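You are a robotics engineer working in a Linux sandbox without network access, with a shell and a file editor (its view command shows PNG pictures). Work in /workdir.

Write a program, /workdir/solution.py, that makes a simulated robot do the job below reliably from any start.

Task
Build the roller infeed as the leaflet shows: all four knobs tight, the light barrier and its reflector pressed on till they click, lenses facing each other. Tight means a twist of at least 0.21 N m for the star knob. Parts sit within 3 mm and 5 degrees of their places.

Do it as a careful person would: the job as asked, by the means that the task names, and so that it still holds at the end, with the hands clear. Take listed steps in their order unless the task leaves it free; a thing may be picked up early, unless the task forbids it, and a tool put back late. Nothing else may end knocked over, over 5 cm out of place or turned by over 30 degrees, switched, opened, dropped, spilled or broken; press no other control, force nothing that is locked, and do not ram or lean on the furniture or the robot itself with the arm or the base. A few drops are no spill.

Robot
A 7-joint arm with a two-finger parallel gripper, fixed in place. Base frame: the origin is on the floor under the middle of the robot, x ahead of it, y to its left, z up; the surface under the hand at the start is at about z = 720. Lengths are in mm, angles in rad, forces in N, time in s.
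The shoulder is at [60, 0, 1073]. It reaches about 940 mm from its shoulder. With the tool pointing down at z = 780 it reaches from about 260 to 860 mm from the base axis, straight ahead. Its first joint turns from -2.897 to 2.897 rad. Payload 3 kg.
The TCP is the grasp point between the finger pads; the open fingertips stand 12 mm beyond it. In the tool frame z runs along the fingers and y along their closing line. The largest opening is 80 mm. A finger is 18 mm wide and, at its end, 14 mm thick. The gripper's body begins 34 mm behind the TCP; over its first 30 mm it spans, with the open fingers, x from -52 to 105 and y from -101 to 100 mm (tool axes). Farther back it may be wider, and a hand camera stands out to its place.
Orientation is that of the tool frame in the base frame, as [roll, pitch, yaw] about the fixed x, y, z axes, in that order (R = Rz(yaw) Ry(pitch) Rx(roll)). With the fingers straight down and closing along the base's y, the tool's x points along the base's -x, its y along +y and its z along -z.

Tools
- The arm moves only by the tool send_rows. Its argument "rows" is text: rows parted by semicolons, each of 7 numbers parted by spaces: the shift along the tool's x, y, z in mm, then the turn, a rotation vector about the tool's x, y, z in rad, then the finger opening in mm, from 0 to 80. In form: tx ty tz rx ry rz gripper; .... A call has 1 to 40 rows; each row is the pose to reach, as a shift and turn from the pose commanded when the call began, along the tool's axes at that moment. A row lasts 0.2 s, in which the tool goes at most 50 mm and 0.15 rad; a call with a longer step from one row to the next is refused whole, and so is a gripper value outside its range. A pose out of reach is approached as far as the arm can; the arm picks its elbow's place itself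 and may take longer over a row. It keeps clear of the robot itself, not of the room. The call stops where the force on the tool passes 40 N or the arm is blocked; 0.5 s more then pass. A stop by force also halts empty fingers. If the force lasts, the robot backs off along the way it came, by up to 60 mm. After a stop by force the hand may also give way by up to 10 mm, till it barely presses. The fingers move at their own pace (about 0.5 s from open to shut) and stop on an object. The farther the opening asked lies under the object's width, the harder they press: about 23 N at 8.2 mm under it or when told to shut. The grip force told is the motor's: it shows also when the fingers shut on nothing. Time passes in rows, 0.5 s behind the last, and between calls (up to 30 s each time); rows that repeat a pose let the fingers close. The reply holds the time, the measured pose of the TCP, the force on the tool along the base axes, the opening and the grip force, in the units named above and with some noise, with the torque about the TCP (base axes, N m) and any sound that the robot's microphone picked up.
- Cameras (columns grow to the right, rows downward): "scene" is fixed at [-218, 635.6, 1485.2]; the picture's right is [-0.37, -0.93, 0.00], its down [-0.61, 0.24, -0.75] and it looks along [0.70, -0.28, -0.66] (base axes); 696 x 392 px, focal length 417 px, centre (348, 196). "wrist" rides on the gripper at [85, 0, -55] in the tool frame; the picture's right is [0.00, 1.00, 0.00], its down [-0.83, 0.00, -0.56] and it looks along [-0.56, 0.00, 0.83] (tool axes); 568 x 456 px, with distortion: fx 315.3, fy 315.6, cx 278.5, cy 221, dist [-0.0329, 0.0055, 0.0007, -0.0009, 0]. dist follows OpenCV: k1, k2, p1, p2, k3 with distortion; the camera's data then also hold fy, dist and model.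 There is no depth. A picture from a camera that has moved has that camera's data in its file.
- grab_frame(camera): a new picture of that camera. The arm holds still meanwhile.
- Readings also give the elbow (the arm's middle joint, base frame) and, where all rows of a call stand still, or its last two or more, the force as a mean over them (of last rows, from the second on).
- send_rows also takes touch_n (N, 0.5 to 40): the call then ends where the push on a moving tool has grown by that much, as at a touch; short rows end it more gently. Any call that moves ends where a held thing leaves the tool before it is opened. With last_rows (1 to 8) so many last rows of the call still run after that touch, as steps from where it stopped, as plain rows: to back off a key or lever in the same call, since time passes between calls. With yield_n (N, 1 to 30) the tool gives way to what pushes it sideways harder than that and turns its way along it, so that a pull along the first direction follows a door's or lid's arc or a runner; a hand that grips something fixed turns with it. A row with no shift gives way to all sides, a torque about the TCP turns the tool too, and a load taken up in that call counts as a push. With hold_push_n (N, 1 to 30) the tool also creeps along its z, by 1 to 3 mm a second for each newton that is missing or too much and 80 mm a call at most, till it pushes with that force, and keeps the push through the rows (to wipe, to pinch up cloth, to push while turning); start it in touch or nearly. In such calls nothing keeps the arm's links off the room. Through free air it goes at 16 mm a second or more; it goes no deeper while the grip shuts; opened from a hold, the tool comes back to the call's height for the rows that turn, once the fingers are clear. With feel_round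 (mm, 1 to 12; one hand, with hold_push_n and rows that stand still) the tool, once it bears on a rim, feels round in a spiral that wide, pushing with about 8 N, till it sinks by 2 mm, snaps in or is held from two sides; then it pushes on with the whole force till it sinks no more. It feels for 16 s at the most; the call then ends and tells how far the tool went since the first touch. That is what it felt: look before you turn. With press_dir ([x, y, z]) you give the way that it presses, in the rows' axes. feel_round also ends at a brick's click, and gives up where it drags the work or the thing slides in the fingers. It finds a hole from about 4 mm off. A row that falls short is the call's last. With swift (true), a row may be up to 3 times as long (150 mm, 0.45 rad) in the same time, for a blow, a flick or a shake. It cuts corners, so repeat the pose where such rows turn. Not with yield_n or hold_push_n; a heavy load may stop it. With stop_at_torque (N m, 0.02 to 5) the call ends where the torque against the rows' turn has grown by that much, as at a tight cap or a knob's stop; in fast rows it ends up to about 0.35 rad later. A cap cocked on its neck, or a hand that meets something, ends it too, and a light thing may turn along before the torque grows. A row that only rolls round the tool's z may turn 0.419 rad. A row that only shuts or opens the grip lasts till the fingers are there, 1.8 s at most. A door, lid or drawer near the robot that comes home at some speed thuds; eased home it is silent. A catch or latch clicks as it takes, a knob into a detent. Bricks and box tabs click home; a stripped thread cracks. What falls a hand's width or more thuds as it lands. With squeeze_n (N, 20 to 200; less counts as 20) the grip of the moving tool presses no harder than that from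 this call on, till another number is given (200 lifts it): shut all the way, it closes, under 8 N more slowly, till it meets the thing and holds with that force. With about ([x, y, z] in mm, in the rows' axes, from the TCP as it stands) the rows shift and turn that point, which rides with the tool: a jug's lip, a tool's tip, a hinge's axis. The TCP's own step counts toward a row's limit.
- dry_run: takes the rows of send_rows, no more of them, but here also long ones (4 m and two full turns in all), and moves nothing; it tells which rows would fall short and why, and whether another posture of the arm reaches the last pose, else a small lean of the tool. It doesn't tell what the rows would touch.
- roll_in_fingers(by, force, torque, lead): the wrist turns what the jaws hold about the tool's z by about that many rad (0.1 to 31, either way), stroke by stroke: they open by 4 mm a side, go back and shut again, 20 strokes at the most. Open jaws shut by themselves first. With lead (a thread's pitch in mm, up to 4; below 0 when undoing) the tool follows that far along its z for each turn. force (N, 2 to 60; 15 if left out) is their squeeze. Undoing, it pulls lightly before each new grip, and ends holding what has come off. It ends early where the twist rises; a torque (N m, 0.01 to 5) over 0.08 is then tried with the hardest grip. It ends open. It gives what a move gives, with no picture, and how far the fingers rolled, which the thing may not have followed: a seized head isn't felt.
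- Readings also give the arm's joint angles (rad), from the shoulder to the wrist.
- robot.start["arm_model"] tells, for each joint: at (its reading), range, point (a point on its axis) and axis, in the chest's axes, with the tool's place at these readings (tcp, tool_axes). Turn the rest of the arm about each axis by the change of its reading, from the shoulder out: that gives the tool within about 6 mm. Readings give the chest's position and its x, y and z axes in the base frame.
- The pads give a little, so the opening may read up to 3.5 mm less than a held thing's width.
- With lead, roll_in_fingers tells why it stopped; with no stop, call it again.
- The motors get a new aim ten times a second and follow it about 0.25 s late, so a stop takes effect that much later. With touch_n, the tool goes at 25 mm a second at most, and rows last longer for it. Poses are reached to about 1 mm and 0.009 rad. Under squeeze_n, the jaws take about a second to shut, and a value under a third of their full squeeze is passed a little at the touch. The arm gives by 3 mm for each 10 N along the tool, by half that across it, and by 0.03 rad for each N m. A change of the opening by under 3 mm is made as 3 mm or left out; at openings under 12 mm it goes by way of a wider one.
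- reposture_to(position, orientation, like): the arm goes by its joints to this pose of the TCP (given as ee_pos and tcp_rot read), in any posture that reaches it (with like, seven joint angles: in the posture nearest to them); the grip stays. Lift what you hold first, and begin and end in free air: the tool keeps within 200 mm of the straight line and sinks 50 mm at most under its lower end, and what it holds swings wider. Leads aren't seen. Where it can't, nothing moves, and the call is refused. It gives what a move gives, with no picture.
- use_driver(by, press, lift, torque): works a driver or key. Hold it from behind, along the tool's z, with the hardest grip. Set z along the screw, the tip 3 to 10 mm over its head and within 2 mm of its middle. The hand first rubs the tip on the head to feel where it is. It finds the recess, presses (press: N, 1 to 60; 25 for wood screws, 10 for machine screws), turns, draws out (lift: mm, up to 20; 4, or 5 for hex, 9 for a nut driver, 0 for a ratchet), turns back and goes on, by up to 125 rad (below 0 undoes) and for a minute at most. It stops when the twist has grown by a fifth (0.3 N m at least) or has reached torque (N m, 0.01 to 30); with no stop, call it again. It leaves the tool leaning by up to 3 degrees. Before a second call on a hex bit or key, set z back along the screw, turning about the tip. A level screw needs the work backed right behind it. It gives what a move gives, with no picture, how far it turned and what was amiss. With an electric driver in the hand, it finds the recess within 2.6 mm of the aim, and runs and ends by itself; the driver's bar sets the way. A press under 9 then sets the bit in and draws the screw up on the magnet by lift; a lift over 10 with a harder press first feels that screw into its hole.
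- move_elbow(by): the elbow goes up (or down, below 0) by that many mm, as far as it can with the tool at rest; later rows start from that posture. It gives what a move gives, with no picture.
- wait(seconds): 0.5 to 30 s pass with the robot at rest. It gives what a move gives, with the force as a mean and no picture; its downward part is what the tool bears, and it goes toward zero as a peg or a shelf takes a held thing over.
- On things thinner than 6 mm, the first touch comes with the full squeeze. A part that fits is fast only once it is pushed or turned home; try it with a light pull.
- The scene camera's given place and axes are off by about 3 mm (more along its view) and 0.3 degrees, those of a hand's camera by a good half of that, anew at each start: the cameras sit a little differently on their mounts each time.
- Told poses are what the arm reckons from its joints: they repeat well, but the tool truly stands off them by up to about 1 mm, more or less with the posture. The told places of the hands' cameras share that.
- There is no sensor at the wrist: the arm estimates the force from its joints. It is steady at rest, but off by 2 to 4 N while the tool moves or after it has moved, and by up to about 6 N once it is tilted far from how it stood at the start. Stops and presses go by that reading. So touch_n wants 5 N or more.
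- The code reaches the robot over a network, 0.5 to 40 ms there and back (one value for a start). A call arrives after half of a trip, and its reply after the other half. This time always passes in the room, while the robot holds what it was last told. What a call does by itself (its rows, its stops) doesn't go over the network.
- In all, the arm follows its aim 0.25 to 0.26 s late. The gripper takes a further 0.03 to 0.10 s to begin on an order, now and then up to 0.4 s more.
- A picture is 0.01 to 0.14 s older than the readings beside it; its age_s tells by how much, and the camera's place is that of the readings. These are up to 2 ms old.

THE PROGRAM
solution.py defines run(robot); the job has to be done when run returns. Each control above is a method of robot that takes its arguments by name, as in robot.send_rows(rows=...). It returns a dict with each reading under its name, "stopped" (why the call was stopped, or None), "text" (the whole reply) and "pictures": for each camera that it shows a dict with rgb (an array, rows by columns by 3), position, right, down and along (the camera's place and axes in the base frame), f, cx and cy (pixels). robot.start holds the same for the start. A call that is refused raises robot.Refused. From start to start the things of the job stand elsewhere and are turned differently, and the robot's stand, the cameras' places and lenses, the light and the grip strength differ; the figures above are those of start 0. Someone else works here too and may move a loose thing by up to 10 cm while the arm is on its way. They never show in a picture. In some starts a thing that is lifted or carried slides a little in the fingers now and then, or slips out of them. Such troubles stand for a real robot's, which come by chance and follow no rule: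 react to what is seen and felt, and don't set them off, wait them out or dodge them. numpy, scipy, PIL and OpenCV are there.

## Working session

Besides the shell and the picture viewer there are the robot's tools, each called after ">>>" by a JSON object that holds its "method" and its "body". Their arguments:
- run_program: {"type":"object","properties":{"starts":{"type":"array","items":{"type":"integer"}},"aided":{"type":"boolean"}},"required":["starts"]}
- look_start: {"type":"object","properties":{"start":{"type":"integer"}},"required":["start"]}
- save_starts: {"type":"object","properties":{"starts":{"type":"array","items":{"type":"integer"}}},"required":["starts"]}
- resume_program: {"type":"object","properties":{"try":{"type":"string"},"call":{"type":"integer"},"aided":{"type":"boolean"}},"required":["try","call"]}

Start 0 reads:
clock: 0.0
ee_pos: [468.1, 127.2, 987.9]
tcp_rot: [-3.141, 0.0, 3.141]
force: [0.0, 0.0, 0.0]
ft_torque: [0.0, 0.0, 0.0]
finger_gap: 79.9
grip_force: 0.0
joint angles: [0.298, -0.243, 0.005, 2.573, 0.0, 0.812, 0.302]
elbow: [64.0, 2.0, 1399.9]
chest position: [0.2, -0.1, 1072.9]
chest axes: [[1.0, 0.0, 0.0], [0.0, 1.0, 0.0], [0.0, 0.0, 1.0]]
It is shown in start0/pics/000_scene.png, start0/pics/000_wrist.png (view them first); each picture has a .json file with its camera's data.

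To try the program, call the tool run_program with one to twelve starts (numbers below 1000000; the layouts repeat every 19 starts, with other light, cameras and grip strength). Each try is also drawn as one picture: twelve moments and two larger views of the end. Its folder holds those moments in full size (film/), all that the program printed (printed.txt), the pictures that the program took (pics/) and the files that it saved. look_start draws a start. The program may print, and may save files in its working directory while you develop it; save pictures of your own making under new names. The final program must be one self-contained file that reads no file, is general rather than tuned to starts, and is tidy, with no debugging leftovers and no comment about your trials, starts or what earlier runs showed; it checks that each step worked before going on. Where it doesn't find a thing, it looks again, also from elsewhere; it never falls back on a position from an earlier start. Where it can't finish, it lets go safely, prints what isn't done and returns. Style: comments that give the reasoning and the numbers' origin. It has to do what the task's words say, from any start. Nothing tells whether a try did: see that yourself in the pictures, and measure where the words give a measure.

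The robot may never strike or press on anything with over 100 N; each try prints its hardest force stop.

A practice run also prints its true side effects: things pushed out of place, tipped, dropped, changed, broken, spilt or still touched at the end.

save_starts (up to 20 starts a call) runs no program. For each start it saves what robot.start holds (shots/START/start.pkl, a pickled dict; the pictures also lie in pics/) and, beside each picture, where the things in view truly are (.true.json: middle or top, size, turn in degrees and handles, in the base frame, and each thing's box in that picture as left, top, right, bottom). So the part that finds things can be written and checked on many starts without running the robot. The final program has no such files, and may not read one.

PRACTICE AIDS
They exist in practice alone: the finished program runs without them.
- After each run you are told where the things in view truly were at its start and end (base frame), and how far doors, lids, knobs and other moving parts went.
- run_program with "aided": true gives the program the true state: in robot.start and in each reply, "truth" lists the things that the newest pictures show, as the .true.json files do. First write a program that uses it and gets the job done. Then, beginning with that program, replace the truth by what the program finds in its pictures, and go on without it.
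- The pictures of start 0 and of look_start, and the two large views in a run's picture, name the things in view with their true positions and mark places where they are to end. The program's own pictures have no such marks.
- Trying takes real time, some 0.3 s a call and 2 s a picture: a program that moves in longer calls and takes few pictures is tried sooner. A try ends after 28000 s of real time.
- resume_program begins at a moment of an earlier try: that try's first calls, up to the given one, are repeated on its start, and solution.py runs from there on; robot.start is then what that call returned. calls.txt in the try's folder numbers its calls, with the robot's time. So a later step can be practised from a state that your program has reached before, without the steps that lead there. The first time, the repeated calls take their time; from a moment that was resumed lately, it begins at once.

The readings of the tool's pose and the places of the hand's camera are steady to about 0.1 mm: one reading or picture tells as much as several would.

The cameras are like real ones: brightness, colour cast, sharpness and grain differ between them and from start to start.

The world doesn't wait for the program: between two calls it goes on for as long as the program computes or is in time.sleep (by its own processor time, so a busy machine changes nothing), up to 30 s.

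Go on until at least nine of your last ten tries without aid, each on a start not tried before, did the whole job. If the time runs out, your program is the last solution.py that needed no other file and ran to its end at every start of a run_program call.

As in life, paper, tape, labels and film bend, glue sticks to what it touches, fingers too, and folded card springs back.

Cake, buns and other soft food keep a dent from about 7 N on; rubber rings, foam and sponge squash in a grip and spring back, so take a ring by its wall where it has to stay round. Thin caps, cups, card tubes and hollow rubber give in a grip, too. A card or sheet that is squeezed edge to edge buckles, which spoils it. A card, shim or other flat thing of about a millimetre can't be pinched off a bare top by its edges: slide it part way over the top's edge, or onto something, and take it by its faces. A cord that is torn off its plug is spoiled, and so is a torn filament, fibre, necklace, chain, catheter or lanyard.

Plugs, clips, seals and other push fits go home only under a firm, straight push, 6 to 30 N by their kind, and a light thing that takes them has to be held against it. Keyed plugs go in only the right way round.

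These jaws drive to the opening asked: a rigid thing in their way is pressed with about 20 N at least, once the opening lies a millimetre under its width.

```bash
cd /workdir; ls -laR . | head -50; nproc; free -g; python3 -c "import numpy, scipy, cv2, PIL; print(numpy.__version__, scipy.__version__, cv2.__version__, PIL.__version__)"; python3 --version
```

```text
.:
total 16
drwxr-xr-x  4 agent agent 4096 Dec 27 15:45 .
drwxr-xr-x 22 root  root  4096 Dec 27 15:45 ..
drwxr-xr-x  2 agent agent 4096 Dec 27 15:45 pics
drwxr-xr-x  3 agent agent 4096 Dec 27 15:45 start0

./pics:
total 8
drwxr-xr-x 2 agent agent 4096 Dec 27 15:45 .
drwxr-xr-x 4 agent agent 4096 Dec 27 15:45 ..

./start0:
total 12
drwxr-xr-x 3 agent agent 4096 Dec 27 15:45 .
drwxr-xr-x 4 agent agent 4096 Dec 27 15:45 ..
drwxr-xr-x 2 agent agent 4096 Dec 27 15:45 pics

./start0/pics:
total 780
drwxr-xr-x 2 agent agent   4096 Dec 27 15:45 .
drwxr-xr-x 3 agent agent   4096 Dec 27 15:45 ..
-rw-r--r-- 1 agent agent    197 Jan  1  1970 000_scene.json
-rw-r--r-- 1 agent agent 461693 Jan  1  1970 000_scene.png
-rw-r--r-- 1 agent agent    274 Jan  1  1970 000_wrist.json
-rw-r--r-- 1 agent agent 316099 Jan  1  1970 000_wrist.png
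2
               total        used        free      shared  buff/cache   available
Mem:               3           0           3           0           0           3
Swap:              0           0           0
2.3.5 1.16.1 4.12.0 12.3.0
Python 3.13.15
```

View /workdir/start0/pics/000_scene.png

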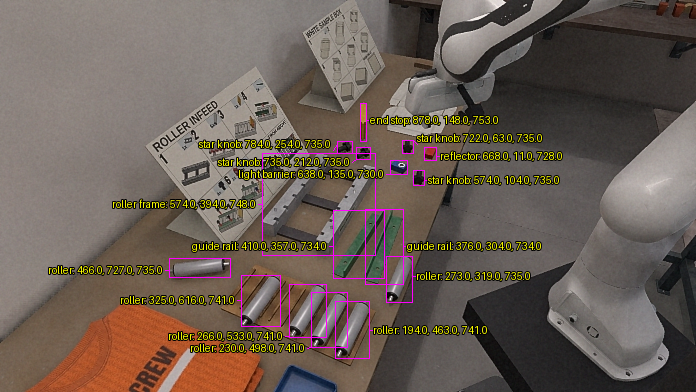

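View /workdir/start0/pics/000_wrist.png

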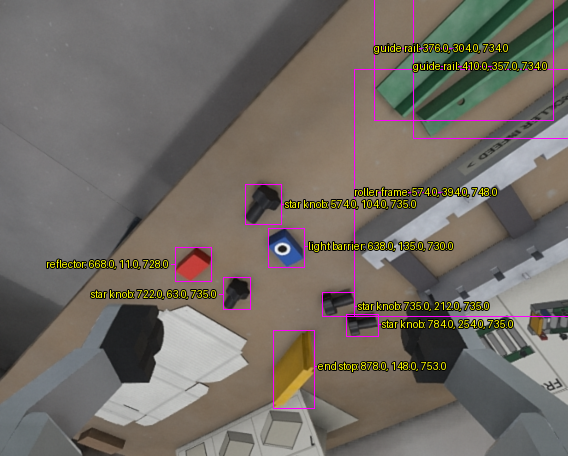

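```bash
cd /workdir; cat start0/pics/*.json
```

```text
{"position": [-218.0, 635.6, 1485.2], "right": [-0.3661, -0.9306, 0.0], "down": [-0.6134, 0.2413, -0.752], "along": [0.6998, -0.2753, -0.6591], "f": 417.1, "cx": 348.0, "cy": 196.0, "age_s": 0.051}{"position": [382.4, 127.5, 1042.5], "right": [-0.0001, 1.0, -0.0023], "down": [0.8275, 0.0013, 0.5615], "along": [0.5615, -0.0018, -0.8275], "f": 315.3, "cx": 278.5, "cy": 221.0, "fy": 315.6, "dist": [-0.0329, 0.0055, 0.0007, -0.0009, 0], "model": "radial", "age_s": 0.044}
```

>>> {"method": "save_starts", "body": {"starts": [0,1,2,3,4,5,6,7,8,9,10,11,12,13,14,15,16,17,18]}}

```text
shots/0: start.pkl, pics/000_scene.true.json, pics/000_wrist.true.json
shots/1: start.pkl, pics/000_scene.true.json, pics/000_wrist.true.json
shots/2: start.pkl, pics/000_scene.true.json, pics/000_wrist.true.json
shots/3: start.pkl, pics/000_scene.true.json, pics/000_wrist.true.json
shots/4: start.pkl, pics/000_scene.true.json, pics/000_wrist.true.json
shots/5: start.pkl, pics/000_scene.true.json, pics/000_wrist.true.json
shots/6: start.pkl, pics/000_scene.true.json, pics/000_wrist.true.json
shots/7: start.pkl, pics/000_scene.true.json, pics/000_wrist.true.json
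shots/8: start.pkl, pics/000_scene.true.json, pics/000_wrist.true.json
shots/9: start.pkl, pics/000_scene.true.json, pics/000_wrist.true.json
shots/10: start.pkl, pics/000_scene.true.json, pics/000_wrist.true.json
shots/11: start.pkl, pics/000_scene.true.json, pics/000_wrist.true.json
shots/12: start.pkl, pics/000_scene.true.json, pics/000_wrist.true.json
shots/13: start.pkl, pics/000_scene.true.json, pics/000_wrist.true.json
shots/14: start.pkl, pics/000_scene.true.json, pics/000_wrist.true.json
shots/15: start.pkl, pics/000_scene.true.json, pics/000_wrist.true.json
shots/16: start.pkl, pics/000_scene.true.json, pics/000_wrist.true.json
shots/17: start.pkl, pics/000_scene.true.json, pics/000_wrist.true.json
shots/18: start.pkl, pics/000_scene.true.json, pics/000_wrist.true.json
```

```bash
cd /workdir; ls -R shots/0; cat shots/0/pics/000_scene.true.json; echo; python3 -c "
import pickle
s=pickle.load(open('shots/0/start.pkl','rb'))
for k,v in s.items():
    if k=='pictures':
        for c,p in v.items(): print(c,{a:(b if a!='rgb' else b.shape) for a,b in p.items()})
    else: print(k,v)
"
```

```text
shots/0:
pics
start.pkl

shots/0/pics:
000_scene.json
000_scene.png
000_scene.true.json
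000_wrist.json
000_wrist.png
000_wrist.true.json
{"time_s": 0.0, "things": [{"name": "roller frame", "centre": [574.0, 394.0, 748.0], "size": [310.0, 180.0, 57.0], "yaw": -45.0, "tilt": 0, "foot_top_z": [720.0, 777.0], "box": [262, 153, 375, 255]}, {"name": "roller", "centre": [194.0, 463.0, 741.0], "size": [30.0, 133.0, 30.0], "yaw": 44.0, "tilt": 0, "foot_top_z": [726.0, 756.0], "box": [335, 301, 369, 358]}, {"name": "roller", "centre": [230.0, 498.0, 741.0], "size": [30.0, 133.0, 30.0], "yaw": 44.0, "tilt": 0, "foot_top_z": [726.0, 756.0], "box": [311, 292, 347, 347]}, {"name": "roller", "centre": [266.0, 533.0, 741.0], "size": [30.0, 133.0, 30.0], "yaw": 44.0, "tilt": 0, "foot_top_z": [726.0, 756.0], "box": [289, 284, 326, 337]}, {"name": "roller", "centre": [273.0, 319.0, 735.0], "size": [30.0, 133.0, 30.0], "yaw": -135.0, "tilt": 0, "foot_top_z": [720.0, 750.0], "box": [386, 256, 412, 302]}, {"name": "roller", "centre": [325.0, 616.0, 741.0], "size": [30.0, 133.0, 30.0], "yaw": 44.0, "tilt": 7, "foot_top_z": [725.0, 757.0], "box": [241, 275, 280, 326]}, {"name": "roller", "centre": [466.0, 727.0, 735.0], "size": [30.0, 133.0, 30.0], "yaw": -12.0, "tilt": 0, "foot_top_z": [720.0, 750.0], "box": [169, 258, 230, 277]}, {"name": "guide rail", "centre": [410.0, 357.0, 734.0], "size": [220.0, 32.0, 28.0], "yaw": -49.0, "tilt": 0, "foot_top_z": [720.0, 748.0], "box": [333, 210, 384, 278]}, {"name": "guide rail", "centre": [376.0, 304.0, 734.0], "size": [220.0, 32.0, 28.0], "yaw": 138.0, "tilt": 0, "foot_top_z": [720.0, 748.0], "box": [365, 209, 403, 284]}, {"name": "end stop", "centre": [878.0, 148.0, 753.0], "size": [18.0, 133.0, 66.0], "yaw": 66.0, "tilt": 0, "foot_top_z": [720.0, 786.0], "box": [360, 103, 366, 141]}, {"name": "star knob", "centre": [722.0, 63.0, 735.0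], "size": [31.0, 32.0, 42.0], "yaw": -27.0, "tilt": 90, "foot_top_z": [720.0, 751.0], "box": [402, 140, 413, 153]}, {"name": "star knob", "centre": [784.0, 254.0, 735.0], "size": [31.0, 32.0, 42.0], "yaw": 107.0, "tilt": 90, "foot_top_z": [720.0, 751.0], "box": [337, 141, 352, 153]}, {"name": "star knob", "centre": [574.0, 104.0, 735.0], "size": [31.0, 32.0, 42.0], "yaw": -34.0, "tilt": 90, "foot_top_z": [720.0, 751.0], "box": [413, 170, 424, 185]}, {"name": "star knob", "centre": [735.0, 212.0, 735.0], "size": [31.0, 32.0, 42.0], "yaw": 115.0, "tilt": 90, "foot_top_z": [720.0, 751.0], "box": [356, 147, 370, 159]}, {"name": "light barrier", "centre": [638.0, 135.0, 730.0], "size": [26.0, 20.0, 42.0], "yaw": -55.0, "tilt": 90, "foot_top_z": [720.0, 740.0], "box": [390, 160, 407, 174]}, {"name": "reflector", "centre": [668.0, 11.0, 728.0], "size": [26.0, 16.0, 42.0], "yaw": -136.0, "tilt": 90, "foot_top_z": [720.0, 736.0], "box": [424, 147, 436, 160]}]}
stopped None
text clock: 0.0
ee_pos: [468.1, 127.2, 987.9]
tcp_rot: [-3.141, 0.0, 3.141]
force: [0.0, 0.0, 0.0]
ft_torque: [0.0, 0.0, 0.0]
finger_gap: 79.9
grip_force: 0.0
joint angles: [0.298, -0.243, 0.005, 2.573, 0.0, 0.812, 0.302]
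elbow: [64.0, 2.0, 1399.9]
chest position: [0.2, -0.1, 1072.9]
chest axes: [[1.0, 0.0, 0.0], [0.0, 1.0, 0.0], [0.0, 0.0, 1.0]]
clock 0.0
ee_pos [468.1, 127.2, 987.9]
tcp_rot [-3.141, 0.0, 3.141]
force [0.0, 0.0, 0.0]
ft_torque [0.0, 0.0, 0.0]
finger_gap 79.9
grip_force 0.0
joint angles [0.298, -0.243, 0.005, 2.573, 0.0, 0.812, 0.302]
elbow [64.0, 2.0, 1399.9]
chest position [0.2, -0.1, 1072.9]
chest axes [[1.0, 0.0, 0.0], [0.0, 1.0, 0.0], [0.0, 0.0, 1.0]]
scene {'position': array([-218. ,  635.6, 1485.2]), 'right': array([-0.3661, -0.9306,  0.    ]), 'down': array([-0.6134,  0.2413, -0.752 ]), 'along': array([ 0.6998, -0.2753, -0.6591]), 'f': 417.1, 'cx': 348.0, 'cy': 196.0, 'age_s': 0.051, 'rgb': (392, 696, 3)}
wrist {'position': array([ 382.4,  127.5, 1042.5]), 'right': array([-1.0e-04,  1.0e+00, -2.3e-03]), 'down': array([0.8275, 0.0013, 0.5615]), 'along': array([ 0.5615, -0.0018, -0.8275]), 'f': 315.3, 'cx': 278.5, 'cy': 221.0, 'fy': 315.6, 'dist': array([-0.0329,  0.0055,  0.0007, -0.0009,  0.    ]), 'model': 'radial', 'age_s': 0.044, 'rgb': (456, 568, 3)}
arm_model {'at': [0.2981, -0.24225, 0.00471, 2.57244, 0.0007, 0.81228, 0.30142], 'range': [[-2.86234, 2.86234], [-1.72788, 1.72788], [-2.86234, 2.86234], [0.10472, 3.03687], [-2.86234, 2.86234], [-0.57596, 3.12414], [-3.64774, 2.07694]], 'point': [[60.0, 0.0, 0.0], [60.0, 0.0, 0.0], [-12.5, -22.3, 306.8], [64.0, 1.6, 326.6], [384.1, 101.3, 122.0], [384.1, 101.3, 122.0], [468.1, 127.4, 15.0]], 'axis': [[0.0, 0.0, 1.0], [-0.2937, 0.9559, 0.0], [-0.2294, -0.0705, 0.9708], [-0.298, 0.9546, -0.0011], [0.6926, 0.2154, -0.6885], [-0.2975, 0.9547, -0.0006], [-0.0006, -0.0008, -1.0]], 'slides': [False, False, False, False, False, False, False], 'tcp': [468.0, 127.3, -85.0], 'tool_axes': [[-1.0, -0.0007, 0.0006], [-0.0007,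 1.0, -0.0008], [-0.0006, -0.0008, -1.0]]}
```

```bash
cd /workdir; mkdir -p v; python3 -c "
import cv2, numpy as np
ims=[cv2.imread(f'shots/{i}/pics/000_scene.png') for i in range(19)]
print([i.shape for i in ims])
for k in range(0,19,6):
    g=ims[k:k+6]
    while len(g)<6: g.append(np.zeros_like(ims[0]))
    g=[cv2.resize(x,(696,392)) for x in g]
    cv2.imwrite(f'v/sheet{k}.png',np.vstack([np.hstack(g[j:j+2]) for j in (0,2,4)]))
cv2.imwrite('v/s0.png',cv2.resize(ims[0][60:392,100:480],None,fx=4,fy=4,interpolation=cv2.INTER_CUBIC))
"
```

```text
[(392, 696, 3), (392, 696, 3), (392, 696, 3), (392, 696, 3), (392, 696, 3), (392, 696, 3), (392, 696, 3), (392, 696, 3), (392, 696, 3), (392, 696, 3), (392, 696, 3), (392, 696, 3), (392, 696, 3), (392, 696, 3), (392, 696, 3), (392, 696, 3), (392, 696, 3), (392, 696, 3), (392, 696, 3)]
```

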